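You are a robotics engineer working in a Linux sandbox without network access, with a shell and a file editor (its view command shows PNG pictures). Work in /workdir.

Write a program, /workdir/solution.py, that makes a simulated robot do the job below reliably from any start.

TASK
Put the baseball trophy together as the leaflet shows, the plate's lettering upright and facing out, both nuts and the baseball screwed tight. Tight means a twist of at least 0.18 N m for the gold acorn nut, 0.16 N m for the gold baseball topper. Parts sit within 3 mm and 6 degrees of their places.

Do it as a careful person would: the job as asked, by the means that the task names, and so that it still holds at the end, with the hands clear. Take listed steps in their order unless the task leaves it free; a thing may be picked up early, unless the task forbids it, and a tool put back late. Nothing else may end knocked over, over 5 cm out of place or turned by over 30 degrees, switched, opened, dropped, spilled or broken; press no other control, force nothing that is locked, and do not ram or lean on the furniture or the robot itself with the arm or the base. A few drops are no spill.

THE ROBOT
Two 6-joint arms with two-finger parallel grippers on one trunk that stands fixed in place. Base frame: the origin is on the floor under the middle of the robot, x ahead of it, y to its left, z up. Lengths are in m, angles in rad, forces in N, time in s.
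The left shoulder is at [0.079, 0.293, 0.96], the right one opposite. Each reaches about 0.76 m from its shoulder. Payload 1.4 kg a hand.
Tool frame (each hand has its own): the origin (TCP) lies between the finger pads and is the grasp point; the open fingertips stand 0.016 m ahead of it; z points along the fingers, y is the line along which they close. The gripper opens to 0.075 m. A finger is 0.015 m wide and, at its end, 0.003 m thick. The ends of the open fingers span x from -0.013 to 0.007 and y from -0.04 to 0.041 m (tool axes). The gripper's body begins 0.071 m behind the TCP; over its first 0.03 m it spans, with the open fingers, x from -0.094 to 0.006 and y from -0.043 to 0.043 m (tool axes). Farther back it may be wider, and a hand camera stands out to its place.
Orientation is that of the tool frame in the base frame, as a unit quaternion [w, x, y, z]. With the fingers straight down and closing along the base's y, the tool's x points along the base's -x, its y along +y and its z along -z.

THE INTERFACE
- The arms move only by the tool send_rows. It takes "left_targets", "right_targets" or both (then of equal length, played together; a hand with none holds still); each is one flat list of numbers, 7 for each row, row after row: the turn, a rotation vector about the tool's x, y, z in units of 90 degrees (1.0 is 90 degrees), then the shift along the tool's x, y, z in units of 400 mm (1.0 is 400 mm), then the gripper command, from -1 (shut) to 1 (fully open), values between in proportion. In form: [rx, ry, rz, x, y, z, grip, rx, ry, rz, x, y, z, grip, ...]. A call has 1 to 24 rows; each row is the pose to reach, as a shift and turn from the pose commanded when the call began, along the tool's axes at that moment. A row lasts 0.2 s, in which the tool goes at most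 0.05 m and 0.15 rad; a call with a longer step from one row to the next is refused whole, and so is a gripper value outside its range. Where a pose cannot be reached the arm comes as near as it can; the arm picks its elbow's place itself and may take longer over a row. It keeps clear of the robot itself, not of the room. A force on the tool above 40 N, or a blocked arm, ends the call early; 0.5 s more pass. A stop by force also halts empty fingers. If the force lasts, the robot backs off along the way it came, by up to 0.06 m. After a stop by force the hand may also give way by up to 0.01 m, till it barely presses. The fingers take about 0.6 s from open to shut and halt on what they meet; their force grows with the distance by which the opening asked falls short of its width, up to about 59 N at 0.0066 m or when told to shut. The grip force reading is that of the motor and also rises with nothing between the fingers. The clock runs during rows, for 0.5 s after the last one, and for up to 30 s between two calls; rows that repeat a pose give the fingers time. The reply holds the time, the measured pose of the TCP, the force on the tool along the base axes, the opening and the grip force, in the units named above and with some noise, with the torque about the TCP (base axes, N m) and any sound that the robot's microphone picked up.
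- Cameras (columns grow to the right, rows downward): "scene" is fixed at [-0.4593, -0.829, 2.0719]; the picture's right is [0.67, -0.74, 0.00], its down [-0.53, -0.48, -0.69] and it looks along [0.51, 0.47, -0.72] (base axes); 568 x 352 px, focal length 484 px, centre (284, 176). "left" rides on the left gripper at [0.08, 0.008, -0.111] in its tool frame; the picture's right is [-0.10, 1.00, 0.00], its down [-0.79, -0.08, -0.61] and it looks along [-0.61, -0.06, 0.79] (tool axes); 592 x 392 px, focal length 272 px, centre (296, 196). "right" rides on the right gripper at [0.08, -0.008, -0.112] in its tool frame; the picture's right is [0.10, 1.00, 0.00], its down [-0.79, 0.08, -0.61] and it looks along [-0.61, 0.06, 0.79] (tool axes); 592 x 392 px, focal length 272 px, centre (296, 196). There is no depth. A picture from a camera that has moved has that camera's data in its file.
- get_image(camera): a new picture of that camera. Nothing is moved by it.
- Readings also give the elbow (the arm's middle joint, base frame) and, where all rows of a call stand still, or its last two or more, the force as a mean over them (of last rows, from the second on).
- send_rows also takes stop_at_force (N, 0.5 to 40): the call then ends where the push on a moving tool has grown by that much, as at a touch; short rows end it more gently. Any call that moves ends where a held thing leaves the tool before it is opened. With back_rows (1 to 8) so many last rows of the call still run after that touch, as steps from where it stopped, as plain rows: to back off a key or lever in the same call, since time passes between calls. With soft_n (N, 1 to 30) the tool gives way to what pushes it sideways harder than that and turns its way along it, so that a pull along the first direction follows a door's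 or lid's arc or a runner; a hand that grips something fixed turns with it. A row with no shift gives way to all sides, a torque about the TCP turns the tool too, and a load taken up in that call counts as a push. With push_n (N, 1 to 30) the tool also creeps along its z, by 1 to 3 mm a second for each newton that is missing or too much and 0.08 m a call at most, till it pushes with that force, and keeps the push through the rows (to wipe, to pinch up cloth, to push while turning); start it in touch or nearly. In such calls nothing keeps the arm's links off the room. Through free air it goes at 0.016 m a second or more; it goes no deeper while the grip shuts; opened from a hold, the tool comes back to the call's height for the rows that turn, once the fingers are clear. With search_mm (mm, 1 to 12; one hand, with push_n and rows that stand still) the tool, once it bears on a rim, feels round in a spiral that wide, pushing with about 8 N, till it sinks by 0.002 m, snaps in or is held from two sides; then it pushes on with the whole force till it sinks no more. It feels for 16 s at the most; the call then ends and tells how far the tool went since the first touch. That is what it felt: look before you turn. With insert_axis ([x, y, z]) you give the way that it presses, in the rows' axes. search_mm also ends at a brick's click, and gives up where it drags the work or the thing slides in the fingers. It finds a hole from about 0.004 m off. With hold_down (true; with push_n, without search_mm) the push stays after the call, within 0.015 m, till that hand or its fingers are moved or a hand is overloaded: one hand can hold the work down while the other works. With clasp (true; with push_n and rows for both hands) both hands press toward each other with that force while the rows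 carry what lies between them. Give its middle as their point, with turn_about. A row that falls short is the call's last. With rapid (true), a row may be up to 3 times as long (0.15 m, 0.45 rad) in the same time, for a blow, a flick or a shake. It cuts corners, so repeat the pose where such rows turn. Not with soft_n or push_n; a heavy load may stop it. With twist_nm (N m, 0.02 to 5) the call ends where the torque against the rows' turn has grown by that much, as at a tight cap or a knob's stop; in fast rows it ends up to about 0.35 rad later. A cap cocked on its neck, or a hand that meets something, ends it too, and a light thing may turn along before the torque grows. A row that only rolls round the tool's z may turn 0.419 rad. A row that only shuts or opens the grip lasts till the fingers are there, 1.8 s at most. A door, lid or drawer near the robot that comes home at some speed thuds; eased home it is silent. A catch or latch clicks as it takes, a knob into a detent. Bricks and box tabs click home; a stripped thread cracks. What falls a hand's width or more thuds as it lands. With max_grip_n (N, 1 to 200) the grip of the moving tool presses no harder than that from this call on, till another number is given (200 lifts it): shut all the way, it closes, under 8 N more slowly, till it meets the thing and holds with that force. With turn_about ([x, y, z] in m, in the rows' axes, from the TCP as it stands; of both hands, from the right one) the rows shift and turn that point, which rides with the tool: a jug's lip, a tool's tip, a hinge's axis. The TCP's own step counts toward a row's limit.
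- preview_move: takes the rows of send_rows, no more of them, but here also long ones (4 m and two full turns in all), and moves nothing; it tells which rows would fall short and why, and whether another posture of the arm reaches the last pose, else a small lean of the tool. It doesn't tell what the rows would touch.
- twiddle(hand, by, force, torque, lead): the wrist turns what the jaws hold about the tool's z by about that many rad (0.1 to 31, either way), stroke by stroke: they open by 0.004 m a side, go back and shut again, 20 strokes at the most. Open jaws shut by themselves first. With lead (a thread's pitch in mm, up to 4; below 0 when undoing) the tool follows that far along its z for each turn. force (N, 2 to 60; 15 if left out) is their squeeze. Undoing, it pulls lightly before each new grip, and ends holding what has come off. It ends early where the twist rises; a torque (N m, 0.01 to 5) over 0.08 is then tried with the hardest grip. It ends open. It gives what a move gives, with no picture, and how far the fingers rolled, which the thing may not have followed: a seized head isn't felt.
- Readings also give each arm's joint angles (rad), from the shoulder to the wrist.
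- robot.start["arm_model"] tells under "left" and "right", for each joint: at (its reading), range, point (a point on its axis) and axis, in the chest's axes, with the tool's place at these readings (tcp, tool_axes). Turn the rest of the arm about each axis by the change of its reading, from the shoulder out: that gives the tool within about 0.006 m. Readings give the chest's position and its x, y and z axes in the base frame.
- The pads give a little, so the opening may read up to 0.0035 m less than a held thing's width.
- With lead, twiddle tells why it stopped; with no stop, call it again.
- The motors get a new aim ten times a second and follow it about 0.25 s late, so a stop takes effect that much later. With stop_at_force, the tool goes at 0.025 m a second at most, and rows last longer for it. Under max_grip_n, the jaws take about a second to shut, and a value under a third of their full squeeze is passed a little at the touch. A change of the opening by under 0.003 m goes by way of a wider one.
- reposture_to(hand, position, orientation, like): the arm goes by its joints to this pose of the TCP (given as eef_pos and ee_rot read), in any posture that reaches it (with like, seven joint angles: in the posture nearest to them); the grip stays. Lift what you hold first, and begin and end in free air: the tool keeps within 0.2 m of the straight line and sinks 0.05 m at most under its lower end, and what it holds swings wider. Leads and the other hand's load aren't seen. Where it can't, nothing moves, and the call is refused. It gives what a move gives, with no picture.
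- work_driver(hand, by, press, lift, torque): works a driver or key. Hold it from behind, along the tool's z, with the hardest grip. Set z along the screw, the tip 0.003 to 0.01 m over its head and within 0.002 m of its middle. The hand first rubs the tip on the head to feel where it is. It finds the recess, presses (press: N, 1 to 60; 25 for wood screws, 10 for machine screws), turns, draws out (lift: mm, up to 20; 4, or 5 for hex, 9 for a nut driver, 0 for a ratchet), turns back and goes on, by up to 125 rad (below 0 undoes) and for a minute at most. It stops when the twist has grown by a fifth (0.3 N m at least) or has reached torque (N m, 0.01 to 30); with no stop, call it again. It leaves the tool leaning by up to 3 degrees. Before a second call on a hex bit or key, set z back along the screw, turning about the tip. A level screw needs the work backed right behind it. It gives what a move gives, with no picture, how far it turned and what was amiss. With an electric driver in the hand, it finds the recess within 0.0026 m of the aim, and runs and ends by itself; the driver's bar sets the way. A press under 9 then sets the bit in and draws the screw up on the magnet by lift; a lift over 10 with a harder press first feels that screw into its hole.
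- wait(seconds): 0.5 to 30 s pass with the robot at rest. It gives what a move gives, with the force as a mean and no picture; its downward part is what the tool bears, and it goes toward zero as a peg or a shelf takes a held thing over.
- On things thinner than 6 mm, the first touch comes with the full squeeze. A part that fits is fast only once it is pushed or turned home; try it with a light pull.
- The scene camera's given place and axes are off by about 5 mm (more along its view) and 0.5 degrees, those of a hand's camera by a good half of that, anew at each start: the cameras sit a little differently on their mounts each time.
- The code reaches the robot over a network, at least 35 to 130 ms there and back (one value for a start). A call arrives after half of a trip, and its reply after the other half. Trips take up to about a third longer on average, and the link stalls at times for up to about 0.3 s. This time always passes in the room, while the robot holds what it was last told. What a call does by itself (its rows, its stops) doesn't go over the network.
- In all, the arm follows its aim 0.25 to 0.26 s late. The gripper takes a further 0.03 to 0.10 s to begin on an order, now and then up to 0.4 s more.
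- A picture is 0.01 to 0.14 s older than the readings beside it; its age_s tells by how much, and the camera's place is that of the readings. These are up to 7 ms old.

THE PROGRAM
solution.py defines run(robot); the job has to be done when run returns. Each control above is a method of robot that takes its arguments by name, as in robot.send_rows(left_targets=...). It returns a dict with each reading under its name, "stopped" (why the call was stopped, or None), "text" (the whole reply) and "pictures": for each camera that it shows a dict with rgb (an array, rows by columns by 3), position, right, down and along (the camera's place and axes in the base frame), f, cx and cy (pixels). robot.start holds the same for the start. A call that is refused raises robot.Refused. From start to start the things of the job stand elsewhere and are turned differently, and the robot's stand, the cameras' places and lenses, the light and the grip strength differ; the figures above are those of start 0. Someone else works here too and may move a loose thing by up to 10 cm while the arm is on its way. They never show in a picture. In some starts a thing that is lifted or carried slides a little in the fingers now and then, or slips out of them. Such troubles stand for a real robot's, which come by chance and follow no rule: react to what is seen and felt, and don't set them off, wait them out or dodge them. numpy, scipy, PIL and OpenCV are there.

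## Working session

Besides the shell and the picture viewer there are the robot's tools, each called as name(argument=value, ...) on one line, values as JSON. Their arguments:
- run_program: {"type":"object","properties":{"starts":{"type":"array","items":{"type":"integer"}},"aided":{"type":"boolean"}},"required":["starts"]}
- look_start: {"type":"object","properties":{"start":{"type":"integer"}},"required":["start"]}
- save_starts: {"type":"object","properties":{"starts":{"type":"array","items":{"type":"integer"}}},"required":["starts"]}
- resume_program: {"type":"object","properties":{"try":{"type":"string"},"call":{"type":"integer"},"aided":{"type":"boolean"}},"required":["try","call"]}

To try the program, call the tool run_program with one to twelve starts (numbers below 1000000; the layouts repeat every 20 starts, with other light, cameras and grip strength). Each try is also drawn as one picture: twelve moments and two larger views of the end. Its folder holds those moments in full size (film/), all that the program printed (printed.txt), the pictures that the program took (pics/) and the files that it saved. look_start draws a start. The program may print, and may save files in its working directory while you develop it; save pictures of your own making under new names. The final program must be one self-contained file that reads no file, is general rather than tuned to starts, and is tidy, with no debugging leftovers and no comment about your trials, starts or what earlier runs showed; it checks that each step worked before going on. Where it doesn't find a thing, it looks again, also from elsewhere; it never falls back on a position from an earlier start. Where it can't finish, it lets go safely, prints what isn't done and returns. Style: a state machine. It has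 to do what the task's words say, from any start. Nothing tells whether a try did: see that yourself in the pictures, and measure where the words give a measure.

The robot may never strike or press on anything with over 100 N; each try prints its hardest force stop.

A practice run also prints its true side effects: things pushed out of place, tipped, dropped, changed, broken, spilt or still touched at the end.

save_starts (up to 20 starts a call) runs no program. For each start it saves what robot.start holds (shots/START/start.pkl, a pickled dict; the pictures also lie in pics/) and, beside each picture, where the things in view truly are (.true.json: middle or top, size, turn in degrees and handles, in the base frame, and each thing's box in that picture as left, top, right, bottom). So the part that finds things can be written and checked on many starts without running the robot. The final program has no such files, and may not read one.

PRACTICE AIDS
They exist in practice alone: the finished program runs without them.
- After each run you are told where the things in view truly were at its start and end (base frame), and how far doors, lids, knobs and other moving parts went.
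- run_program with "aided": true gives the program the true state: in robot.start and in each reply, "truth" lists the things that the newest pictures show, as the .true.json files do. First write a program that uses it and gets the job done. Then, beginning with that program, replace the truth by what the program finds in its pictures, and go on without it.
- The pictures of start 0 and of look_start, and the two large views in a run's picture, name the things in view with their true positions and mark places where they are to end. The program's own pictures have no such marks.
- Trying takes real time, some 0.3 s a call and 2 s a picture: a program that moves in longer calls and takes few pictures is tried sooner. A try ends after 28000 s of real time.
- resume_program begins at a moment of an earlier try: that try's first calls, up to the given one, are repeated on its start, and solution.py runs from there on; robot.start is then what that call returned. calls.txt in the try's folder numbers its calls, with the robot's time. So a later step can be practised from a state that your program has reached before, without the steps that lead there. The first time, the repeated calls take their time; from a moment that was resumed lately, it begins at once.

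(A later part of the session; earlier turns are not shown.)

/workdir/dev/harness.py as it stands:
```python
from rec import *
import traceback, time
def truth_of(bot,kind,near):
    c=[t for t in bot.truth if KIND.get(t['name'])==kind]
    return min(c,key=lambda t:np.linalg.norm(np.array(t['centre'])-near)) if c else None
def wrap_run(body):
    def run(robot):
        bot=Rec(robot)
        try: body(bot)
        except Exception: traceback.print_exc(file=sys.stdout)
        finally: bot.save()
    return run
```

```bash
cd /workdir; ls; wc -l src/*.py dev/*.py; cat solution.py; cat src/a_geometry.py
```

```text
dev
pics
runs
shots
solution.py
src
start0
tmp
  163 src/a_geometry.py
   98 src/b_shapes.py
  222 src/c_view.py
  173 src/d_world.py
   89 src/e_arm.py
   81 src/f_plan.py
  116 src/g_sight.py
  118 src/h_grasp.py
   38 src/h_job.py
  119 dev/ba0.py
   12 dev/harness.py
   43 dev/kin.py
   42 dev/lib0.py
   40 dev/rec.py
   32 dev/shapefit.py
   25 dev/shapes0.py
   19 dev/util.py
  113 dev/vis0.py
 1543 total
import sys; sys.path.insert(0,'/workdir/dev')
from harness import *
from h_job import *
def body(bot):
    j=Job(bot); j.survey(); print('missing',j.world.missing())
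run=wrap_run(body)
"""Puts the baseball trophy together.

A Kalman filter fits the outlines of the parts to the pictures of the hand
cameras.  It tracks where the parts are, how a part sits in the fingers and how
far the arms truly are from their readings.  A state machine (class Job) draws
the base near enough to be worked on from straight above, and then mounts the
parts in the leaflet's order.  Shapes are given in mm, all else in m and rad.
"""
import itertools

import cv2
import numpy as np
from scipy.spatial import ConvexHull
from scipy.spatial.transform import Rotation

MM = 0.001
DEG = np.pi / 180
TOP = 0.72  # height given to the table top; the filter shifts the arms to suit


class Trouble(Exception):
    """A step did not work as planned."""


# ---------------------------------------------------------------- geometry

def rot(vector):
    return cv2.Rodrigues(np.asarray(vector, float))[0]


def rotvec(matrix):
    return Rotation.from_matrix(matrix[:3, :3]).as_rotvec()


def frame(place=(0, 0, 0), axes=None):
    pose = np.eye(4)
    pose[:3, 3] = place
    if axes is not None:
        pose[:3, :3] = axes
    return pose


def spin(angle):
    return frame(axes=rot([0, 0, angle]))


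def inv(pose):
    return frame(-pose[:3, 3] @ pose[:3, :3], pose[:3, :3].T)


def apply(pose, points):
    return np.asarray(points) @ pose[:3, :3].T + pose[:3, 3]


def nudged(pose, change):
    """The pose shifted and turned about its own origin, in its parent's axes."""
    return frame(pose[:3, 3] + change[:3], rot(change[3:]) @ pose[:3, :3])


def between(a, b):
    """The change that nudges pose a to pose b."""
    return np.r_[b[:3, 3] - a[:3, 3], rotvec(b[:3, :3] @ a[:3, :3].T)]


def raised(pose, height):
    return frame((0, 0, height)) @ pose


def heading(pose):
    return np.arctan2(pose[1, 0], pose[0, 0])


def lean(pose):
    return np.arccos(np.clip(pose[2, 2], -1, 1))


def wrap(angle):
    return (angle + np.pi) % (2 * np.pi) - np.pi


def norm(vector):
    return np.linalg.norm(vector, axis=-1)


def twist_of(axes, origin):
    """Maps a shift and a turn about origin, in these axes, to a world twist."""
    return np.block([[axes, np.cross(origin, axes.T).T], [np.zeros((3, 3)), axes]])


def pointing(yaw, tilt=0.0, roll=0.0):
    """A tool that points down, leans by tilt toward yaw and is rolled."""
    return frame(axes=rot([0, 0, yaw]) @ rot([0, -tilt, 0]) @ rot([0, 0, roll]) @ np.diag([-1.0, 1, -1]))


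class Chain:
    """The kinematics of one arm as its motors read them."""

    JOINTS = [0, 1, 3, 4, 5, 6]

    def __init__(self, start, side):
        model = start['arm_model'][side]
        chest = frame(start['chest position'], np.array(start['chest axes']).T)
        self.at, self.range, points, axes = (
            np.array(model[key])[self.JOINTS] for key in ('at', 'range', 'point', 'axis'))
        self.points = apply(chest, points)
        self.axes = axes / norm(axes)[:, None] @ chest[:3, :3].T
        self.home = frame(apply(chest, model['tcp']),
                          Rotation.from_matrix(chest[:3, :3] @ np.array(model['tool_axes']).T).as_matrix())
        self.shoulder = self.points[0, :2]
        wrist = self.points[5] + self.axes[5] * ((self.points[4] - self.points[5]) @ self.axes[5])
        self.wrist = apply(inv(self.home), wrist)
        self.bearing = np.arctan2(-self.axes[1, 0], self.axes[1, 1])
        flat = [self.in_plane(p - self.points[0], self.bearing) for p in (*self.points[1:4], wrist)]
        self.root, self.links = flat[0], np.diff(flat)
        self.wrist_at = self.wrist_angles(self.home, self.bearing)
        fingers = self.home[:3, 2]
        self.senses = np.sign([self.axes[0, 2], 1, 1, 1,
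                               self.axes[1] @ np.cross(self.axes[4], fingers), self.axes[5] @ fingers])

    @staticmethod
    def in_plane(vector, bearing):
        return complex(vector[0] * np.cos(bearing) + vector[1] * np.sin(bearing), vector[2])

    @staticmethod
    def wrist_angles(pose, bearing):
        axes = rot([0, 0, -bearing]) @ pose[:3, :3]
        x, y, z = axes[:, 2]
        return np.array([np.arctan2(-x, -z), np.arccos(np.clip(-y, -1, 1)), np.arctan2(axes[1, 0], axes[1, 1])])

    def forward(self, q, twists=None):
        pose = np.eye(4)
        for i, (axis, point) in enumerate(zip(self.axes, self.points)):
            if twists is not None:
                along = pose[:3, :3] @ axis
                twists[:, i] = np.r_[np.cross(apply(pose, point), along), along]
            turn = rot(axis * (q[i] - self.at[i]))
            pose = pose @ frame(point - turn @ point, turn)
        return pose @ self.home

    def twists(self, q):
        twists = np.zeros((6, 6))
        self.forward(q, twists)
        return twists

    def inverse(self, pose):
        """The joint angles for a pose, elbow up, or None where it is too far."""
        wrist = apply(pose, self.wrist) - self.points[0]
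        bearing = np.arctan2(wrist[1], wrist[0])
        pitch, swing, roll = wrap(self.wrist_angles(pose, bearing) - self.wrist_at)
        upper, fore, last = self.links
        span = self.in_plane(wrist, bearing) - last * np.exp(-1j * pitch) - self.root
        cosine = (abs(upper) ** 2 + abs(span) ** 2 - abs(fore) ** 2) / (2 * abs(upper) * abs(span))
        if abs(cosine) >= 1:
            return None
        elbow = span / abs(span) * abs(upper) * np.exp(1j * np.arccos(cosine))
        first, second = -np.angle(elbow / upper), -np.angle((span - elbow) / fore)
        q = self.at + self.senses * [bearing - self.bearing, first, second - first, pitch - second, swing, roll]
        middle = self.range.mean(1)
        return middle + wrap(q - middle)

    def margin(self, q):
        """How far the joints are from their stops, in rad."""
        return -1.0 if q is None else min((q - self.range[:, 0]).min(), (self.range[:, 1] - q).min())
```

```bash
cd /workdir; cat src/b_shapes.py; cat src/c_view.py
```

```text
from a_geometry import *
# ------------------------------------------------------------------ shapes

TABLE, GOLD, RED, STONE, DARK, WOOD, STEEL, FINGER = range(8)


class Piece:
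    """A convex piece of one colour; traced tells if its outline is measured."""

    def __init__(self, corners, colour, traced=True, coarse=None):
        self.corners, self.colour, self.traced = np.array(corners, float) * MM, colour, traced
        hull = ConvexHull(self.corners if coarse is None else np.array(coarse) * MM)
        self.planes = np.unique(np.round(hull.equations, 6), axis=0)
        self.middle = (self.corners.min(0) + self.corners.max(0)) / 2
        self.radius = norm(self.corners - self.middle).max()
        self.faces = hull.points[hull.simplices]

    def skin(self):
        """Points spread over the surface."""
        steps = int(self.radius / 0.0025) + 2
        weights = [(a, b, steps - a - b) for a in range(steps + 1) for b in range(steps + 1 - a)]
        points = (np.array(weights) / steps @ self.faces).reshape(-1, 3)
        return points[np.unique(np.round(points / 0.005), axis=0, return_index=True)[1]]


def box(xs, ys, zs, colour, traced=True):
    return Piece(list(itertools.product(xs, ys, zs)), colour, traced)


def lathe(profile, colour, at=(0, 0), traced=True):
    def corners(count):
        return [(at[0] + r * np.cos(a), at[1] + r * np.sin(a), z)
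                for r, z in profile for a in np.arange(count) * 2 * np.pi / count]
    return Piece(corners(48), colour, traced, corners(16))


def both(half):
    return -half, half

D=dict(bx=95,by=42,bz=24,hx=41,hy=8,hz=34,hc=-30.3,rx=62,ry=9.5,rr=3,rz=150.5,
 r0=21,rz1=7.5,r3=16.5,rz3=15.6, cr=14.8,cz=85, sx=85,sy=26,sz=12,
 n0=13.2,nz1=16,n2=9,nz2=21,n3=9.5,nz3=26,nz4=40.5, t0=19.6,tz1=9.6,t2=7.4,tz2=24,tr=27,tc=59.7, kx=45,ky=22,kz=12.7,px=35,py=1.5,pz=40)

def finger(side):
    tip = [(x, y, 14.5) for x in (6.1, -4.7) for y in (0, 2.7)]
    knee = [(6.1, 0, -10.2), (6.1, 7.1, -10.2), (-28.1, 0, -10.2), (-28.1, 2.7, -10.2)]
    root = [(x, y, -54) for x in (7, -72) for y in (0, 25)]
    palm = [(x, y, z) for x in (7, -95) for y in (0, 25) for z in (-48, -64)]
    return [Piece([(x, side * y, z) for x, y, z in corners], FINGER, traced)
            for corners, traced in ((tip + knee, True), (knee + root, False), (palm, False))]

def make_shapes(D):
    g=type('o',(),D)
    return {
    'base': [box(both(g.bx), both(g.by), (0, g.bz), STONE), box(both(g.hx), (g.hc-g.hy, g.hc+g.hy), (g.bz, g.hz), DARK)]
            + [lathe([(g.rr, g.bz), (g.rr, g.rz-1), (g.rr-1, g.rz)], STEEL, (x, g.ry)) for x in both(g.rx)],
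    'block': [box(both(g.kx), both(g.ky), (0, g.kz), WOOD)],
    'plate': [box(both(g.px), both(g.py), (0, g.pz), GOLD)],
    'ring': [lathe([(g.r0, 0), (g.r0, g.rz1), (g.r3, g.rz3)], GOLD)],
    'column': [lathe([(g.cr, 0), (g.cr, g.cz)], RED)],
    'slab': [box(both(g.sx), both(g.sy), (0, g.sz), STONE), lathe([(3, g.sz), (3, 26)], STEEL, traced=False)],
    'nut': [lathe([(g.n0, 0), (g.n0, g.nz1), (g.n2, g.nz2)], GOLD), lathe([(g.n2, g.nz2), (g.n3, g.nz3), (0.5, g.nz4)], GOLD)],
    'topper': [lathe([(g.t0, 0), (g.t0, g.tz1), (g.t2, g.tz2)], GOLD), lathe([(g.t2, g.tz2), (g.t2, 36)], GOLD, traced=False),
               lathe([(g.tr * np.sin(a), g.tc - g.tr * np.cos(a)) for a in np.linspace(0.2, 3.05, 15)], GOLD)],
    'left finger': finger(1),
    'right finger': finger(-1),
    'palm': [box((-95, 7), both(45), (-88, -62), FINGER, False), box((-95, -14), both(30), (-200, -88), FINGER, False)],
    'camera': [box((70, 108), both(24), (-140, -102), FINGER, False), box((0, 75), both(14), (-128, -115), FINGER, False)],
    'wrist': [box((-100, 0), both(30), both(30), FINGER, False)],
    }
SHAPES = make_shapes(D)
ROUND = ('ring', 'column', 'nut', 'topper')
COUNTS = {'base': 1, 'block': 1, 'slab': 1, 'column': 2, 'topper': 1, 'ring': 2, 'nut': 2}


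class Thing:
    """Something with a shape and a pose in its parent (None, an arm or a thing)."""

    def __init__(self, kind, pose=None, parent=None):
        self.kind, self.pieces, self.local, self.parent = kind, SHAPES[kind], pose, parent
        self.slot, self.doubted = None, False

    def pose(self):
        return self.local if self.parent is None else self.parent.pose() @ self.local

    def place(self):
        return self.pose()[:3, 3]

    def change(self, delta):
        self.local = nudged(self.local, delta)

    def twists(self, size):
        """How the world pose moves with each state of the filter."""
        twists = np.zeros((6, size)) if self.parent is None else self.parent.twists(size)
        if self.slot is not None:
            axes = np.eye(3) if self.parent is None else self.parent.pose()[:3, :3]
            twists[:, self.slot] = twist_of(axes, self.place())
        return twists
from b_shapes import *
# ---------------------------------------------------------------- pictures

# Hues as log(red / green) and log(blue / green), less those of the table.
HUES = np.array([[0, 0], [0.42, -1.1], [1.7, 0.1], [0.17, 0.1], [0.17, 0.1], [0.3, -0.17]] + [[0.17, 0.1]] * 3)
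TINTS = np.exp(np.insert(HUES, 1, 0, axis=1))
TINTS /= norm(TINTS)[:, None]


def ramp(value, low, high):
    return np.clip((value - low) / (high - low), 0, 1)


def rows_of(table, chosen):
    return {key: column[chosen] for key, column in table.items()}


class View:
    """One picture, with a map for each colour and the pose of its camera."""

    def __init__(self, picture):
        self.pose, self.focal = np.eye(4), picture['f']
        self.centre = np.array([picture['cx'], picture['cy']]) - 0.5
        image = picture['rgb'].astype(np.float32)
        self.size = np.array(image.shape[1::-1])
        logs = np.log(cv2.GaussianBlur(image, (0, 0), 0.8) + 6)
        a, b, light = logs[..., 0] - logs[..., 1], logs[..., 2] - logs[..., 1], logs[..., 1]
        table = (a + b < -0.12) & (a < 0) & (b > -0.45) & (light > 3.7)
        if table.sum() < 500:
            raise Trouble('the camera does not see the table')
        for _ in range(3):
            a0, b0 = np.median(a[table]), np.median(b[table])
            table = (np.hypot(a - a0, b - b0) < 0.06) & (light > 3.7)
        self.image = (image / np.exp([a0, 0, b0])).astype(np.float32)
        a, b, light = a - a0, b - b0, np.exp(light - np.median(light[table]))
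        red = ramp(a, 0.55, 0.8) * ramp(b, -0.55, -0.35)
        gold = ramp(-b, 0.25, 0.5) * (1 - red)
        wood = ramp(a, 0.15, 0.25) * ramp(-b, 0, 0.08) * (1 - gold) * (1 - red)
        green = (1 - ramp(0.85 * a + 0.5 * b, 0.06, 0.13)) * (1 - gold) * ramp(light, 0.15, 0.3)
        grey = np.clip(1 - red - gold - wood - green, 0, 1)
        dark = (1 - ramp(light, 0.45, 0.65)) * (1 - red) * (1 - gold)
        self.maps = np.stack([green, gold, red, grey * ramp(light, 0.25, 0.45), dark, wood, grey, dark])
        # What may lie just outside a piece of each colour.
        self.beside = np.stack([1 - green, (1 - gold) * (1 - dark), (1 - red) * (1 - dark), green,
                                1 - dark, green, green, 1 - dark])

    def project(self, points):
        seen = apply(inv(self.pose), points)
        depth = seen[..., 2]
        return self.focal * seen[..., :2] / np.maximum(depth, 1e-3)[..., None] + self.centre, depth

    def rays(self, pixels):
        return np.c_[(pixels - self.centre) / self.focal, np.ones(len(pixels))] @ self.pose[:3, :3].T

    def ground(self, pixel, height):
        ray = self.rays(np.array([pixel]))[0]
        return self.pose[:3, 3] + ray * (height - self.pose[2, 3]) / min(ray[2], -1e-3)

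    def within(self, pixels, border=3):
        return ((pixels > border) & (pixels < self.size - 1 - border)).all(-1)

    def read(self, maps, colour, pixels):
        x, y = np.moveaxis(np.clip(np.rint(pixels), 0, self.size - 1).astype(int), -1, 0)
        return maps[colour, y, x]

    def cast(self, things, pixels):
        """The depth, the number and the colour of the piece that each pixel shows."""
        rays = self.rays(pixels)
        depth, number, colour = np.full(len(rays), np.inf), np.full(len(rays), -1), np.full(len(rays), TABLE)
        lengths = (rays * rays).sum(1)
        for i, thing in enumerate(things):
            back = inv(thing.pose())
            eye, local = apply(back, self.pose[:3, 3]), rays @ back[:3, :3].T
            for j, piece in enumerate(thing.pieces):
                way = piece.middle - eye
                near = np.flatnonzero(way @ way - (local @ way) ** 2 / lengths < piece.radius ** 2)
                slope = local[near] @ piece.planes[:, :3].T + 1e-12
                steps = -(piece.planes[:, :3] @ eye + piece.planes[:, 3]) / slope
                enter = np.where(slope < 0, steps, -np.inf).max(1)
                hit = (enter < np.where(slope > 0, steps, np.inf).min(1)) & (enter > 0) & (enter < depth[near])
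                depth[near[hit]], number[near[hit]], colour[near[hit]] = enter[hit], 10 * i + j, piece.colour
        return depth, number, colour

    def contour(self, piece, pose):
        """Points along a piece's outline: pixels, normals, depths and places on the piece."""
        pixels, depth = self.project(apply(pose, piece.corners))
        if depth.min() < 0.03:
            return np.zeros((0, 11))
        a = cv2.convexHull(pixels.astype(np.float32), returnPoints=False)[:, 0]
        b = np.roll(a, -1)
        sides = pixels[b] - pixels[a]
        lengths = norm(sides) + 1e-9
        ends = np.r_[0, np.cumsum(lengths)]
        spacing = min(3, ends[-1] / 24)
        along = np.arange(spacing / 2, ends[-1], spacing)
        k = np.searchsorted(ends, along) - 1
        a, b, share = a[k], b[k], ((along - ends[k]) / lengths[k])[:, None]
        pixels = pixels[a] + share * sides[k]
        share = share * depth[a, None] / (share * depth[a, None] + (1 - share) * depth[b, None])
        places = np.c_[depth, piece.corners]
        return np.c_[pixels, sides[k, ::-1] * [1, -1] / lengths[k, None], places[a] + share * (places[b] - places[a]), a, b, share]

    def outline(self, things):
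        """The stretches of outline that should show against another colour."""
        found = [np.zeros((0, 13))]
        for i, thing in enumerate(things):
            pose = thing.pose()
            for j, piece in enumerate(thing.pieces):
                if piece.traced:
                    points = self.contour(piece, pose)
                    found.append(np.c_[points, np.tile([10 * i + j, piece.colour], (len(points), 1))])
        found = np.vstack(found)
        found = found[self.within(found[:, :2])]
        edges = dict(pixel=found[:, :2], normal=found[:, 2:4], point=found[:, 5:8], abw=found[:, 8:11], number=found[:,-2].astype(int),
                     thing=found[:, -2].astype(int) // 10, colour=found[:, -1].astype(int))
        u, n, inside = edges['pixel'], edges['normal'], edges['colour']
        t = n[:, ::-1] * [-1, 1]
        probes = np.vstack([u - 0.7 * n, u - 2 * n + t, u + n, u + 2.5 * n + t, u + 2.5 * n - t])
        depth, number, colour = (column.reshape(5, -1) for column in self.cast(things, probes))
        clear = (number[0] == found[:, -2]) & (colour[1] == inside) & (depth[3] > found[:, 4] - 0.01)
        clear &= (colour[2] != inside) & (colour[2] == colour[3]) & (colour[3] == colour[4]) & (colour[2] < FINGER)
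        clear &= (colour[2] == TABLE) | ~np.isin(inside, (STONE, STEEL, WOOD))
        return rows_of(edges, clear & (colour[2] != DARK))

    def best_shift(self, edges, reach, step=1):
        """The shift in pixels at which an outline agrees most with the picture."""
        edges = rows_of(edges, slice(None, None, len(edges['pixel']) // 150 + 1))
        grid = np.arange(-int(reach / step), int(reach / step) + 1) * step
        shifts = np.stack(np.meshgrid(grid, grid), -1).reshape(-1, 1, 2)
        u, n, colour = edges['pixel'] + shifts, edges['normal'], edges['colour']
        score = (self.read(self.maps, colour, u - 1.5 * n) * self.read(self.beside, colour, u + 2.5 * n)).mean(1)
        best = (score - 0.03 * norm(shifts[:, 0]) / reach).argmax()
        return shifts[best, 0], score[best]

    def measure(self, edges, reach, shift=0):
        """Finds each edge point along its normal, to a fraction of a pixel."""
        steps = np.arange(-reach - 3, reach + 3.01, 0.5)
        u, n, colour = edges['pixel'] + shift, edges['normal'], edges['colour']
        if not len(u):
            return dict(edges, found=u)
        lines = u[:, None] + steps[:, None] * n[:, None]
        t = (n[:, ::-1] * [-1, 1])[:, None]
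        profile = sum(cv2.remap(self.image, (lines + k * t).astype(np.float32), None, cv2.INTER_LINEAR,
                                borderMode=cv2.BORDER_REPLICATE) for k in (-1, 0, 1)) / 3
        inner, outer = (self.read(maps, colour[:, None], lines) for maps in (self.maps, self.beside))
        likely = np.maximum(inner[:, :-12], inner[:, 2:-10]) * np.maximum(outer[:, 12:], outer[:, 10:-2])
        # The edge is where the background's share rises most, however the piece is shaded.
        tint, behind = TINTS[colour], np.where(np.isin(colour, (GOLD, RED))[:, None], TINTS[STONE], TINTS[TABLE])
        mix = behind - (behind * tint).sum(1)[:, None] * tint
        mix[np.isin(colour, (DARK, FINGER))] = 1
        signal = (profile * (mix / norm(mix)[:, None])[:, None]).sum(2)
        slope = np.lib.stride_tricks.sliding_window_view(signal, 9, axis=1) @ [-.3, -.7, -1, -.7, 0, .7, 1, .7, .3]
        slope, rows = slope[:, 2:-2], np.arange(len(u))
        k = (slope * (likely + 0.05))[:, 1:-1].argmax(1) + 1
        for _ in range(2):
            k = k + (slope[rows, k + 1] > slope[rows, k]) - (slope[rows, k - 1] > slope[rows, k]) * 1
            k = np.clip(k, 1, slope.shape[1] - 2)
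        before, peak, after = slope[rows, k - 1], slope[rows, k], slope[rows, k + 1]
        offset = steps[6 + k] + 0.25 * (after - before) / np.maximum(2 * peak - before - after, 1e-6)
        good = (peak >= np.maximum(before, after)) & (likely[rows, k] > 0.4) & (peak > 6)
        return rows_of(dict(edges, found=u + offset[:, None] * n), good)

    def mask(self, pieces, pose, mask=None):
        mask = np.zeros(self.size[::-1], np.uint8) if mask is None else mask
        for piece in pieces:
            pixels, depth = self.project(apply(pose, piece.corners[apply(inv(self.pose) @ pose, piece.corners)[:, 2] > 0.005]))
            if len(depth) > 2:
                cv2.fillConvexPoly(mask, cv2.convexHull(np.rint(pixels * 8).astype(np.int32)), 1, shift=3)
        return mask

    def cover(self, things):
        """The pixels that these things take up, with a small border."""
        mask = np.zeros(self.size[::-1], np.uint8)
        for thing in things:
            self.mask(thing.pieces, thing.pose(), mask)
        return cv2.dilate(mask, np.ones((5, 5))) > 0

    def blobs(self, colour, free, known):
        """The patches of one colour that lie on the table and are not accounted for."""
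        patches = ((self.maps[STEEL if colour == STONE else colour] > 0.5) & free).astype(np.uint8)
        patches = cv2.morphologyEx(patches, cv2.MORPH_CLOSE, np.ones((3, 3)))
        patches = cv2.morphologyEx(patches, cv2.MORPH_OPEN, np.ones((7, 7) if colour == STONE else (3, 3)))
        count, labels, stats, _ = cv2.connectedComponentsWithStats(patches)
        for label in np.flatnonzero(stats[1:, cv2.CC_STAT_AREA] > 50) + 1:
            blob = (labels == label).astype(np.uint8)
            rim = (cv2.dilate(blob, np.ones((11, 11))) > cv2.dilate(blob, np.ones((5, 5)))) & ~known
            if rim.any() and self.maps[TABLE][rim].mean() > 0.55:
                yield blob

    def match(self, blob, free, kind, rest):
        """The pose in which a kind of thing, resting so, covers a blob best, and how well."""
        pieces = [piece for piece in SHAPES[kind] if piece.colour != STEEL]
        height = TOP + apply(rest, pieces[0].middle)[2]
        free = free.astype(np.uint8)

        def middle(mask):
            moments = cv2.moments(mask, True)
            return self.ground(np.array([moments['m10'], moments['m01']]) / max(moments['m00'], 1), height)

        def attempt(yaw):
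            pose = frame((*target[:2], TOP)) @ spin(yaw) @ rest
            for _ in range(2):
                pose = frame(np.clip(target - middle(self.mask(pieces, pose) & free), -0.05, 0.05)) @ pose
            whole = self.mask(pieces, pose)
            shared, shown = cv2.countNonZero(whole & blob), cv2.countNonZero(whole & free)
            plain = shown > 0.6 * whole.sum() and self.within(self.project(apply(pose, pieces[0].corners))[0], -3).all()
            return plain * shared / (shown + cv2.countNonZero(blob) - shared), yaw, pose

        target = middle(blob)
        if not (0.15 < target[0] < 1 and abs(target[1]) < 0.9 and norm(target - self.pose[:3, 3]) < 0.8):
            return 0, None
        if kind in ROUND and abs(rest[2, 2]) > 0.99:
            return attempt(0)[::2]
        best = max(map(attempt, np.arange(0, 360, 20) * DEG), key=lambda one: one[0])
        for step in np.array([10, 5, 2.5]) * DEG:
            best = max([best, attempt(best[1] - step), attempt(best[1] + step)], key=lambda one: one[0])
        return best[::2]

    def share(self, colour, piece, pose):
        """How much of a piece's place in the picture has a colour."""
        inside = self.mask([piece], pose) > 0
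        return self.maps[colour][inside].mean() if inside.any() else 0.0
```

```bash
cd /workdir; cat src/d_world.py; cat src/e_arm.py
```

```text
from c_view import *
# --------------------------------------------------------------- the filter

SLACK = np.array([3.2, 0.8, 0.3, 0.3, 1.0, 0.8]) * MM  # play between motor and link
WOBBLE = np.array([1 * MM] * 3 + [0.2 * DEG] * 3)  # what the arm model leaves over
STANDING = np.array([0.03, 0.03, 0.1 * MM, 0.05 * DEG, 0.05 * DEG, 0.3])


class ArmModel:
    """Where a hand and its camera truly are, given the motors' angles."""

    DOUBT = np.r_[[0.04] * 6, [0.012] * 3, [0.015] * 3, WOBBLE, [0.003] * 3, [0.005] * 3, [0.3] * 8]

    def __init__(self, start, side):
        self.side, self.chain = side, Chain(start, side)
        self.q, self.sense, self.gap = self.chain.at.copy(), np.zeros(6), start[side + '_finger_gap']
        self.given_mount = inv(self.chain.home) @ self.camera_as_read(start['pictures'][side])
        self.mount, self.stand = self.given_mount, frame(self.chain.points[0])
        self.offsets, self.wobble, self.blur = np.zeros(6), np.zeros(6), np.zeros(8)
        self.q_seen, self.slot = self.q, None

    @staticmethod
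    def camera_as_read(picture):
        axes = np.c_[picture['right'], picture['down'], picture['along']]
        return frame(picture['position'], Rotation.from_matrix(axes).as_matrix())

    def pose(self, q=None):
        link = self.q - SLACK * self.sense if q is None else q
        return nudged(self.stand @ frame(-self.chain.points[0]) @ self.chain.forward(link + self.offsets), self.wobble)

    def solve(self, pose):
        """The joint angles that truly bring the tool to a pose, or None."""
        q = self.chain.inverse(frame(self.chain.points[0]) @ inv(self.stand) @ nudged(pose, -self.wobble))
        return None if q is None else q - self.offsets

    def change(self, delta):
        self.offsets = self.offsets + delta[:6]
        self.stand = nudged(self.stand, delta[6:12])
        self.wobble = self.wobble + delta[12:18]
        self.mount = nudged(self.mount, delta[18:24])
        self.blur = self.blur + delta[24:]

    def twists(self, size, camera=False):
        twists, pose = np.zeros((6, size)), self.pose()
        own = [self.chain.twists(self.q + self.offsets), twist_of(np.eye(3), self.stand[:3, 3]),
               twist_of(np.eye(3), pose[:3, 3]), camera * twist_of(pose[:3, :3], (pose @ self.mount)[:3, 3])]
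        twists[:, self.slot[:24]] = np.hstack(own)
        return twists

    def hand(self):
        return [Thing('left finger', frame((0, self.gap / 2, 0)), self),
                Thing('right finger', frame((0, -self.gap / 2, 0)), self), Thing('palm', np.eye(4), self)]


class World:
    """A Kalman filter over the errors of the arms and the poses of the things."""

    def __init__(self, arms):
        self.arms, self.things, self.members, self.cov = arms, [], [], np.zeros((0, 0))
        for arm in arms:
            self.enrol(arm, arm.DOUBT)

    def enrol(self, member, doubt):
        member.slot = len(self.cov) + np.arange(len(doubt))
        self.cov = np.pad(self.cov, (0, len(doubt)))
        self.members.append(member)
        self.loosen(member.slot, doubt)

    def loosen(self, slot, doubt):
        self.cov[slot, slot] += np.square(doubt)

    def put(self, thing, pose, parent, doubt):
        """Starts a thing afresh at a pose in the world, carried by parent."""
        thing.parent, thing.doubted = parent, False
        thing.local = pose if parent is None else inv(parent.pose()) @ pose
        if thing.slot is None:
            self.enrol(thing, np.zeros(6))
        if thing not in self.things:
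            self.things.append(thing)
        self.cov[thing.slot] = self.cov[:, thing.slot] = 0
        self.loosen(thing.slot, doubt)

    def age(self, arm):
        """Forgets as much of the arm's wobble as it has moved since its last picture."""
        keep, slot = 0.97 * np.exp(-(norm(arm.q - arm.q_seen) / 0.6) ** 2), arm.slot[12:18]
        arm.wobble, arm.q_seen = arm.wobble * keep, arm.q
        self.cov[slot] *= keep
        self.cov[:, slot] *= keep
        self.loosen(slot, WOBBLE * np.sqrt(1 - keep ** 2))

    def linearise(self, arm, view, things, edges):
        """How far each edge point moves along its normal with each state."""
        size = len(self.cov)
        camera, jacobian = arm.twists(size, True), np.zeros((len(edges['pixel']), size))
        for i in np.unique(edges['thing']):
            own = edges['thing'] == i
            points, n = apply(things[i].pose(), edges['point'][own]), edges['normal'][own]
            seen = apply(inv(view.pose), points)
            pull = np.c_[n, -(n * seen[:, :2]).sum(1) / seen[:, 2]] * view.focal / seen[:, 2:] @ view.pose[:3, :3].T
            jacobian[own] = np.c_[pull, np.cross(points, pull)] @ (things[i].twists(size) - camera)
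        jacobian[np.arange(len(jacobian)), arm.slot[24:][edges['colour']]] = 1
        return jacobian

    def spread(self, arm, view, things, edges):
        jacobian = self.linearise(arm, view, things, edges)
        return np.sqrt(((jacobian @ self.cov) * jacobian).sum(1))

    def solve(self, arm, view, things, edges, moved, scatter):
        """One robust step of the update; moved sums up the steps so far."""
        jacobian = self.linearise(arm, view, things, edges)
        miss = ((edges['pixel'] - edges['found']) * edges['normal']).sum(1) + arm.blur[edges['colour']]
        # Neighbouring points err alike, so a long outline counts for less per point.
        trust = 1 / (0.4 + np.bincount(edges['number'])[edges['number']] / 100)
        step = np.zeros(len(moved))
        for widen in (6, 3, 1.5, 1, 1):
            weight = trust / (1 + ((miss + jacobian @ step) / (scatter * widen)) ** 2) / max(1, scatter) ** 2
            gain = np.eye(len(moved)) + self.cov @ (jacobian.T * weight @ jacobian)
            step = -np.linalg.solve(gain, self.cov @ (jacobian.T @ (weight * miss)) + moved)
        self.shift(step)
        moved += step
        view.pose = arm.pose() @ arm.mount
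        edges['miss'] = miss + jacobian @ step
        return gain

    def shift(self, step):
        for member in self.members:
            member.change(step[member.slot])

    def rough_fit(self, arm, view, things, moved):
        """Brings a camera that is still far off within a few pixels."""
        edges = view.outline(things)
        edges = rows_of(edges, np.array([things[i].parent is not arm for i in edges['thing']], bool))
        if len(edges['pixel']) < 30:
            return False
        reach = min(48, 3 * np.percentile(self.spread(arm, view, things, edges), 20))
        if reach < 7:
            return True
        tries = []
        for roll in np.linspace(-1, 1, 9) * reach / 400:
            turned = (edges['pixel'] - view.centre) @ rot([0, 0, roll])[:2, :2] + view.centre
            shift, score = view.best_shift(dict(edges, pixel=turned), reach, 2 + (reach > 20))
            tries.append((score, turned + shift))
        score, edges['found'] = max(tries, key=lambda one: one[0])
        if score > 0.25:
            self.solve(arm, view, things, edges, moved, 4)
        return score > 0.25

    def fit(self, arm, view, things, fitted, rough=False):
        """Fits the things to a picture; returns the share of each outline that was found."""
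        view.pose, moved = arm.pose() @ arm.mount, np.zeros(len(self.cov))
        if rough and not self.rough_fit(arm, view, things, moved):
            return {}
        for reach in (5, 4, 3, 2, 2):
            edges = view.outline(things)
            shifts, keep = np.zeros_like(edges['pixel']), np.zeros(len(edges['pixel']), bool)
            expected = np.bincount(edges['thing'], minlength=len(things))
            spread = self.spread(arm, view, things, edges)
            for i in np.flatnonzero(expected >= 10):
                own = edges['thing'] == i
                search = np.clip(3 * spread[own].max(), 5, 16) if reach > 3 else 1
                shifts[own], score = view.best_shift(rows_of(edges, own), search)
                keep[own] = score > 0.3 and things[i] in fitted
            edges = view.measure(rows_of(edges, keep), reach, shifts[keep] * (reach > 3))
            if len(edges['pixel']) < 10:
                self.shift(-moved)
                view.pose = arm.pose() @ arm.mount
                return {}
            gain = self.solve(arm, view, things, edges, moved, 1.5 if reach > 3 else 0.6)
        self.cov = np.linalg.solve(gain, self.cov)
        self.cov = (self.cov + self.cov.T) / 2
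        view.edges, view.things = edges, things
        found = np.bincount(edges['thing'][abs(edges['miss']) < 1], minlength=len(things))
        return {thing: found[i] / expected[i] for i, thing in enumerate(things) if expected[i] >= 20 and thing in fitted}
from d_world import *
# ------------------------------------------------------------------- motion

LAG = np.array([5, 12, 10, 8, 8, 6]) * MM + SLACK  # how far friction keeps a joint behind its aim
OPEN = 0.075


class Arm(ArmModel):
    """Moves one arm to true poses, making up for the friction in its joints."""

    def __init__(self, robot, side):
        super().__init__(robot.start, side)
        self.robot, self.held, self.opening = robot, None, OPEN
        self.aim, self.goal, self.way, self.trim = self.q, self.q, np.zeros(6), np.zeros(6)

    def read(self, reply):
        w, *xyz = reply[self.side + '_ee_rot']
        q = self.chain.inverse(frame(reply[self.side + '_eef_pos'], Rotation.from_quat([*xyz, w]).as_matrix()))
        self.q = np.array(reply[self.side + '_joint angles'])[Chain.JOINTS] if q is None else q
        self.sense, self.gap = np.tanh((self.aim - self.q) / 0.003), reply[self.side + '_finger_gap']
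        return reply

    def picture(self):
        picture = self.robot.get_image(camera=self.side)['pictures'][self.side]
        q = self.chain.inverse(self.camera_as_read(picture) @ inv(self.given_mount))
        self.q = self.q if q is None else q
        return picture

    def send(self, aims, **options):
        """Commands these joint angles, one row each or more where the step is too long."""
        rows, last = [], self.aim
        for aim in aims:
            step = between(self.chain.forward(last), self.chain.forward(aim))
            count = int(max(norm(step[:3]) / 0.04, norm(step[3:]) / 0.12, abs(aim - last).max() / 0.15)) + 1
            rows += list(np.linspace(last, aim, count + 1)[1:])
            last = aim
        for first in range(0, len(rows), 24):
            back, targets = inv(self.chain.forward(self.aim)), []
            for self.aim in rows[first:first + 24]:
                step = back @ self.chain.forward(self.aim)
                targets += [*rotvec(step) / (np.pi / 2), *step[:3, 3] / 0.4, 2 * self.opening / OPEN - 1]
            reply = self.read(self.robot.send_rows(**{self.side + '_targets': list(map(float, targets))}, **options))
            if reply['stopped'] or any('reach' in key or 'short' in key for key in reply):
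                self.resume()
                raise Trouble(f'the {self.side} arm was held up')
        return reply

    def resume(self):
        """Makes the arm's present pose its command, after a call that ended elsewhere."""
        pose = self.chain.forward(self.q)
        *xyz, w = Rotation.from_matrix(pose[:3, :3]).as_quat()
        self.aim, self.goal, self.way, self.trim = self.q, self.q, np.zeros(6), np.zeros(6)
        self.read(self.robot.reposture_to(hand=self.side, position=pose[:3, 3].tolist(), orientation=[w, *xyz]))

    def angles(self, pose):
        q = self.solve(pose)
        if self.chain.margin(q) < 0.02:
            raise Trouble(f'the {self.side} arm cannot reach that far')
        return q

    def follow(self, path, **options):
        """Leads the links along a path of joint angles."""
        aims, turned = [], self.goal
        for self.goal in path:
            moving = abs(self.goal - turned) > 0.002
            self.way, turned = np.where(moving, np.sign(self.goal - turned), self.way), np.where(moving, self.goal, turned)
            aims.append(self.goal + self.way * LAG + self.trim)
        return self.send(aims + aims[-1:], **options)

    def line(self, pose, step=0.012):
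        """Goes straight to a pose, by step in each row."""
        start = self.pose(self.goal)
        change = between(start, pose)
        count = int(max(norm(change[:3]) / step, norm(change[3:]) / 0.06)) + 1
        return self.follow([self.angles(nudged(start, change * (i + 1) / count)) for i in range(count)])

    def settle(self, pose, onward):
        """Comes exactly to a pose, each joint from the side that it needs to go onward."""
        self.goal = self.angles(pose)
        ahead = self.angles(nudged(pose, np.r_[onward, 0, 0, 0])) - self.goal
        self.way = np.where(abs(ahead) > 0.002, np.sign(ahead), np.where(self.way, self.way, 1))
        aim = self.goal + self.way * LAG + self.trim
        back = aim - self.way * (2 * LAG + 0.005)
        self.send([back, back, back, (aim + back) / 2, (5 * aim + back) / 6, aim, aim])
        self.trim = np.clip(self.trim + self.goal - self.q + SLACK * self.way, -0.03, 0.03)

    def grip(self, opening):
        self.opening = opening
        self.send([self.aim] * 3)
```

```bash
cd /workdir; cat src/f_plan.py; cat src/g_sight.py
```

```text
from e_arm import *
# ----------------------------------------------------------------- planning

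SKINS = {kind: np.vstack([piece.skin() for piece in pieces]) for kind, pieces in SHAPES.items()}
STAND_FRONT, STAND_TOP = 0.185, 0.92  # the hands keep out of the robot's own stand


class Room:
    """Tells how much room a hand has among the things on the table."""

    def __init__(self, things, poses=None):
        poses = poses or {}
        self.points = np.vstack([np.zeros((0, 3))] + [
            apply(poses.get(thing, thing.pose()), SKINS[thing.kind]) for thing in things])

    def around(self, pieces, pose, most=0.03):
        """The distance from convex pieces to the nearest thing, up to most."""
        least = most
        for piece in pieces:
            offsets = self.points - apply(pose, piece.middle)
            near = self.points[np.einsum('ij,ij->i', offsets, offsets) < (piece.radius + most) ** 2]
            if len(near):
                planes = piece.planes @ inv(pose)
                least = min(least, (near @ planes[:, :3].T + planes[:, 3]).max(1).min())
        return least

    def clearance(self, arm, q, opening, load=None, touching=False):
        """The room of hand and load; with touching, fingers and load may meet the table."""
        if arm.chain.margin(q) < 0.03:
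            return -1.0
        tool = arm.pose(q)
        parts = [(kind, tool @ local) for kind, local in (
            ('palm', np.eye(4)), ('camera', np.eye(4)), ('wrist', frame(arm.chain.wrist) @ spin(-arm.chain.senses[5] * q[5])),
            ('left finger', frame((0, opening / 2, 0))), ('right finger', frame((0, -opening / 2, 0))))]
        if load is not None:
            parts.append((load.kind, tool @ load.local))
        least = 1.0
        for i, (kind, pose) in enumerate(parts):
            corners = apply(pose, np.vstack([piece.corners for piece in SHAPES[kind]]))
            least = min(least, self.around(SHAPES[kind], pose),
                        np.maximum(corners[:, 0] - STAND_FRONT, corners[:, 2] - STAND_TOP).min() + 0.02)
            if i < 3 or not touching:
                least = min(least, corners[:, 2].min() - TOP)
        return least

    def route(self, arm, goal):
        """A path of joint angles on which hand and load touch nothing."""
        ends = arm.goal, goal
        places = [arm.pose(q)[:3, 3] for q in ends]
        tight = [self.clearance(arm, q, arm.gap, arm.held) - 0.003 for q in ends]

        def stretch(a, b):
            step = between(arm.pose(a), arm.pose(b))
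            return list(np.linspace(a, b, int(max(norm(step[:3]) / 0.025, abs(b - a).max() / 0.1)) + 2)[1:])

        def free(path):
            for q in path:
                place = arm.pose(q)[:3, 3]
                need = min(0.025, *(room + 0.25 * norm(place - end) for room, end in zip(tight, places)))
                if self.clearance(arm, q, arm.gap, arm.held) < need:
                    return False
            return True

        def lifted(q, height):
            pose = raised(arm.pose(q), height)
            inward = np.r_[arm.chain.shoulder - pose[:2, 3], 0]
            for share in np.arange(0, 0.4, 0.03):
                above = arm.solve(frame(inward * share) @ pose)
                if arm.chain.margin(above) > 0.04:
                    return above
            return q

        chance, levels = np.random.default_rng(0), max(place[2] for place in places) + np.arange(0, 0.2, 0.03)
        detours = [[]] + [[lifted(q, level - place[2]) for q, place in zip(ends, places)] for level in levels]
        detours += [[a, (a + b) / 2 + chance.normal(0, 0.25, 6), b] for a, b in detours[1:] for _ in range(12)]
        for vias in detours:
            stops = [ends[0], *vias, goal]
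            legs = [stretch(a, b) for a, b in zip(stops, stops[1:])]
            if all(map(free, legs)):
                return [q for leg in legs for q in leg + leg[-1:]]
        raise Trouble(f'the {arm.side} arm finds no free way')
from f_plan import *
# ------------------------------------------------------------------ looking

CELL = 0.01
GRID = np.stack(np.meshgrid(np.arange(0.1, 1, CELL), np.arange(-0.9, 0.9, CELL), TOP, indexing='ij'), -1)[:, :, 0]
IN_BLOCK = frame((0, 0, 4 * MM))
SEATED = np.array([0.4 * MM] * 3 + [0.5 * DEG] * 3)


class Sight(World):
    """Keeps the world up to date from the pictures, and finds what is missing in it."""

    def __init__(self, arms):
        super().__init__(arms)
        self.bare = np.zeros(GRID.shape[:2], bool)  # where the table top has been seen
        self.tuned, self.fingers_seen = set(), {arm: 0 for arm in arms}

    def all(self, kind):
        return [thing for thing in self.things if thing.kind == kind]

    def one(self, kind):
        if not self.all(kind):
            raise Trouble(f'the {kind} is not where it was')
        return self.all(kind)[0]

    def missing(self):
        return [kind for kind, count in COUNTS.items() if len(self.all(kind)) < count]

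    def forget(self, thing):
        self.things.remove(thing)
        for other in [other for other in self.things if other.parent is thing]:
            self.forget(other)

    def look(self, arm):
        """Takes a picture; returns the share of each thing's outline that was where expected."""
        view, hand = View(arm.picture()), arm.hand()
        self.age(arm)
        for thing in self.things:
            if thing.parent is None:
                self.loosen(thing.slot, STANDING * [0.003, 0.003, 0, 0, 0, 0.003])
        if self.fingers_seen[arm] < 4 and arm.gap > 0.07:
            self.fingers_seen[arm] += len(self.fit(arm, view, hand, hand)) == 2
        shares = self.fit(arm, view, self.things + hand, self.things, rough=arm not in self.tuned)
        if any(thing.kind == 'base' and share > 0.5 for thing, share in shares.items()):
            self.tuned.add(arm)
        if arm in self.tuned:
            for thing, share in shares.items():
                thing.doubted = share < 0.3
                if thing.doubted and thing.parent is None and self.vacant(view, thing, hand):
                    self.forget(thing)
            self.chart(view)
        if arm in self.tuned or not self.all('base'):
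            shares.update(self.discover(arm, view, hand))
        self.view = view
        return shares

    def vacant(self, view, thing, hand):
        """Tells if the picture shows the bare table where a thing should be."""
        shown = (view.mask(thing.pieces, thing.pose()) > 0) & ~view.cover(hand)
        return shown.any() and view.maps[TABLE][shown].mean() > 0.6

    def chart(self, view):
        pixels, depth = view.project(GRID)
        self.bare |= view.within(pixels) & (depth > 0) & (depth < 0.8) & (view.read(view.maps, TABLE, pixels) > 0.8)

    def discover(self, arm, view, hand):
        """Adds missing things, and moves those that show up in a new place."""
        shares = {}
        for colour in (STONE, WOOD, RED, GOLD):
            lost = [thing for thing in self.things if thing.doubted and thing.parent is None]
            kinds = [kind for kind in COUNTS if SHAPES[kind][0].colour == colour]
            wanted = [kind for kind in kinds if kind in self.missing() + [thing.kind for thing in lost]]
            if not wanted:
                continue
            sure = [thing for thing in self.things if thing not in lost and thing.parent not in lost]
            known = view.cover(sure)
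            free = ~known & ~view.cover(hand)
            for blob in view.blobs(colour, free, known):
                open_ = free & (view.maps[GOLD] + view.maps[DARK] < 0.5) | (blob > 0) if colour == WOOD else free
                matches = [(*view.match(blob, open_, kind, np.eye(4)), kind) for kind in kinds]
                score, pose, kind = max(matches, key=lambda one: one[0])
                if score < 0.7 or kind not in wanted or not (arm in self.tuned or kind == 'base'):
                    continue
                if Room(sure).around(SHAPES[kind], pose) < -0.003:
                    continue
                stale = [thing for thing in self.all(kind) if thing in lost and thing.doubted]
                if stale:
                    thing = min(stale, key=lambda thing: norm(thing.place() - pose[:3, 3]))
                    shares.update(self.admit(arm, view, hand, thing, pose))
                elif kind in self.missing():
                    shares.update(self.admit(arm, view, hand, Thing(kind), pose))
        return shares

    def admit(self, arm, view, hand, thing, pose):
        if thing.kind == 'base':
            pose = max(pose, pose @ spin(np.pi), key=lambda one: view.share(DARK, thing.pieces[1], one))
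            if view.share(DARK, thing.pieces[1], pose) < 0.3:
                return {}
        if thing.kind == 'block' and pose[0, 1] < 0:
            pose = pose @ spin(np.pi)
        self.put(thing, pose, None, STANDING)
        if thing.kind == 'block' and not self.all('plate'):
            self.put(Thing('plate'), pose @ IN_BLOCK, thing, SEATED)
        shares = self.fit(arm, view, self.things + hand, [thing])
        if shares.get(thing, 0) < 0.4:
            self.forget(thing)
            return {}
        if thing.kind == 'base':
            self.tuned.add(arm)
        return shares

    def table(self):
        """For each cell, how far it is from the table's rim."""
        solid = cv2.morphologyEx(self.bare.astype(np.uint8), cv2.MORPH_OPEN, np.ones((3, 3)))
        hull = cv2.fillConvexPoly(np.zeros_like(solid), cv2.convexHull(cv2.findNonZero(solid)), 1)
        return cv2.distanceTransform(np.pad(hull, 1), cv2.DIST_L2, 5)[1:-1, 1:-1] * CELL - CELL / 2
```

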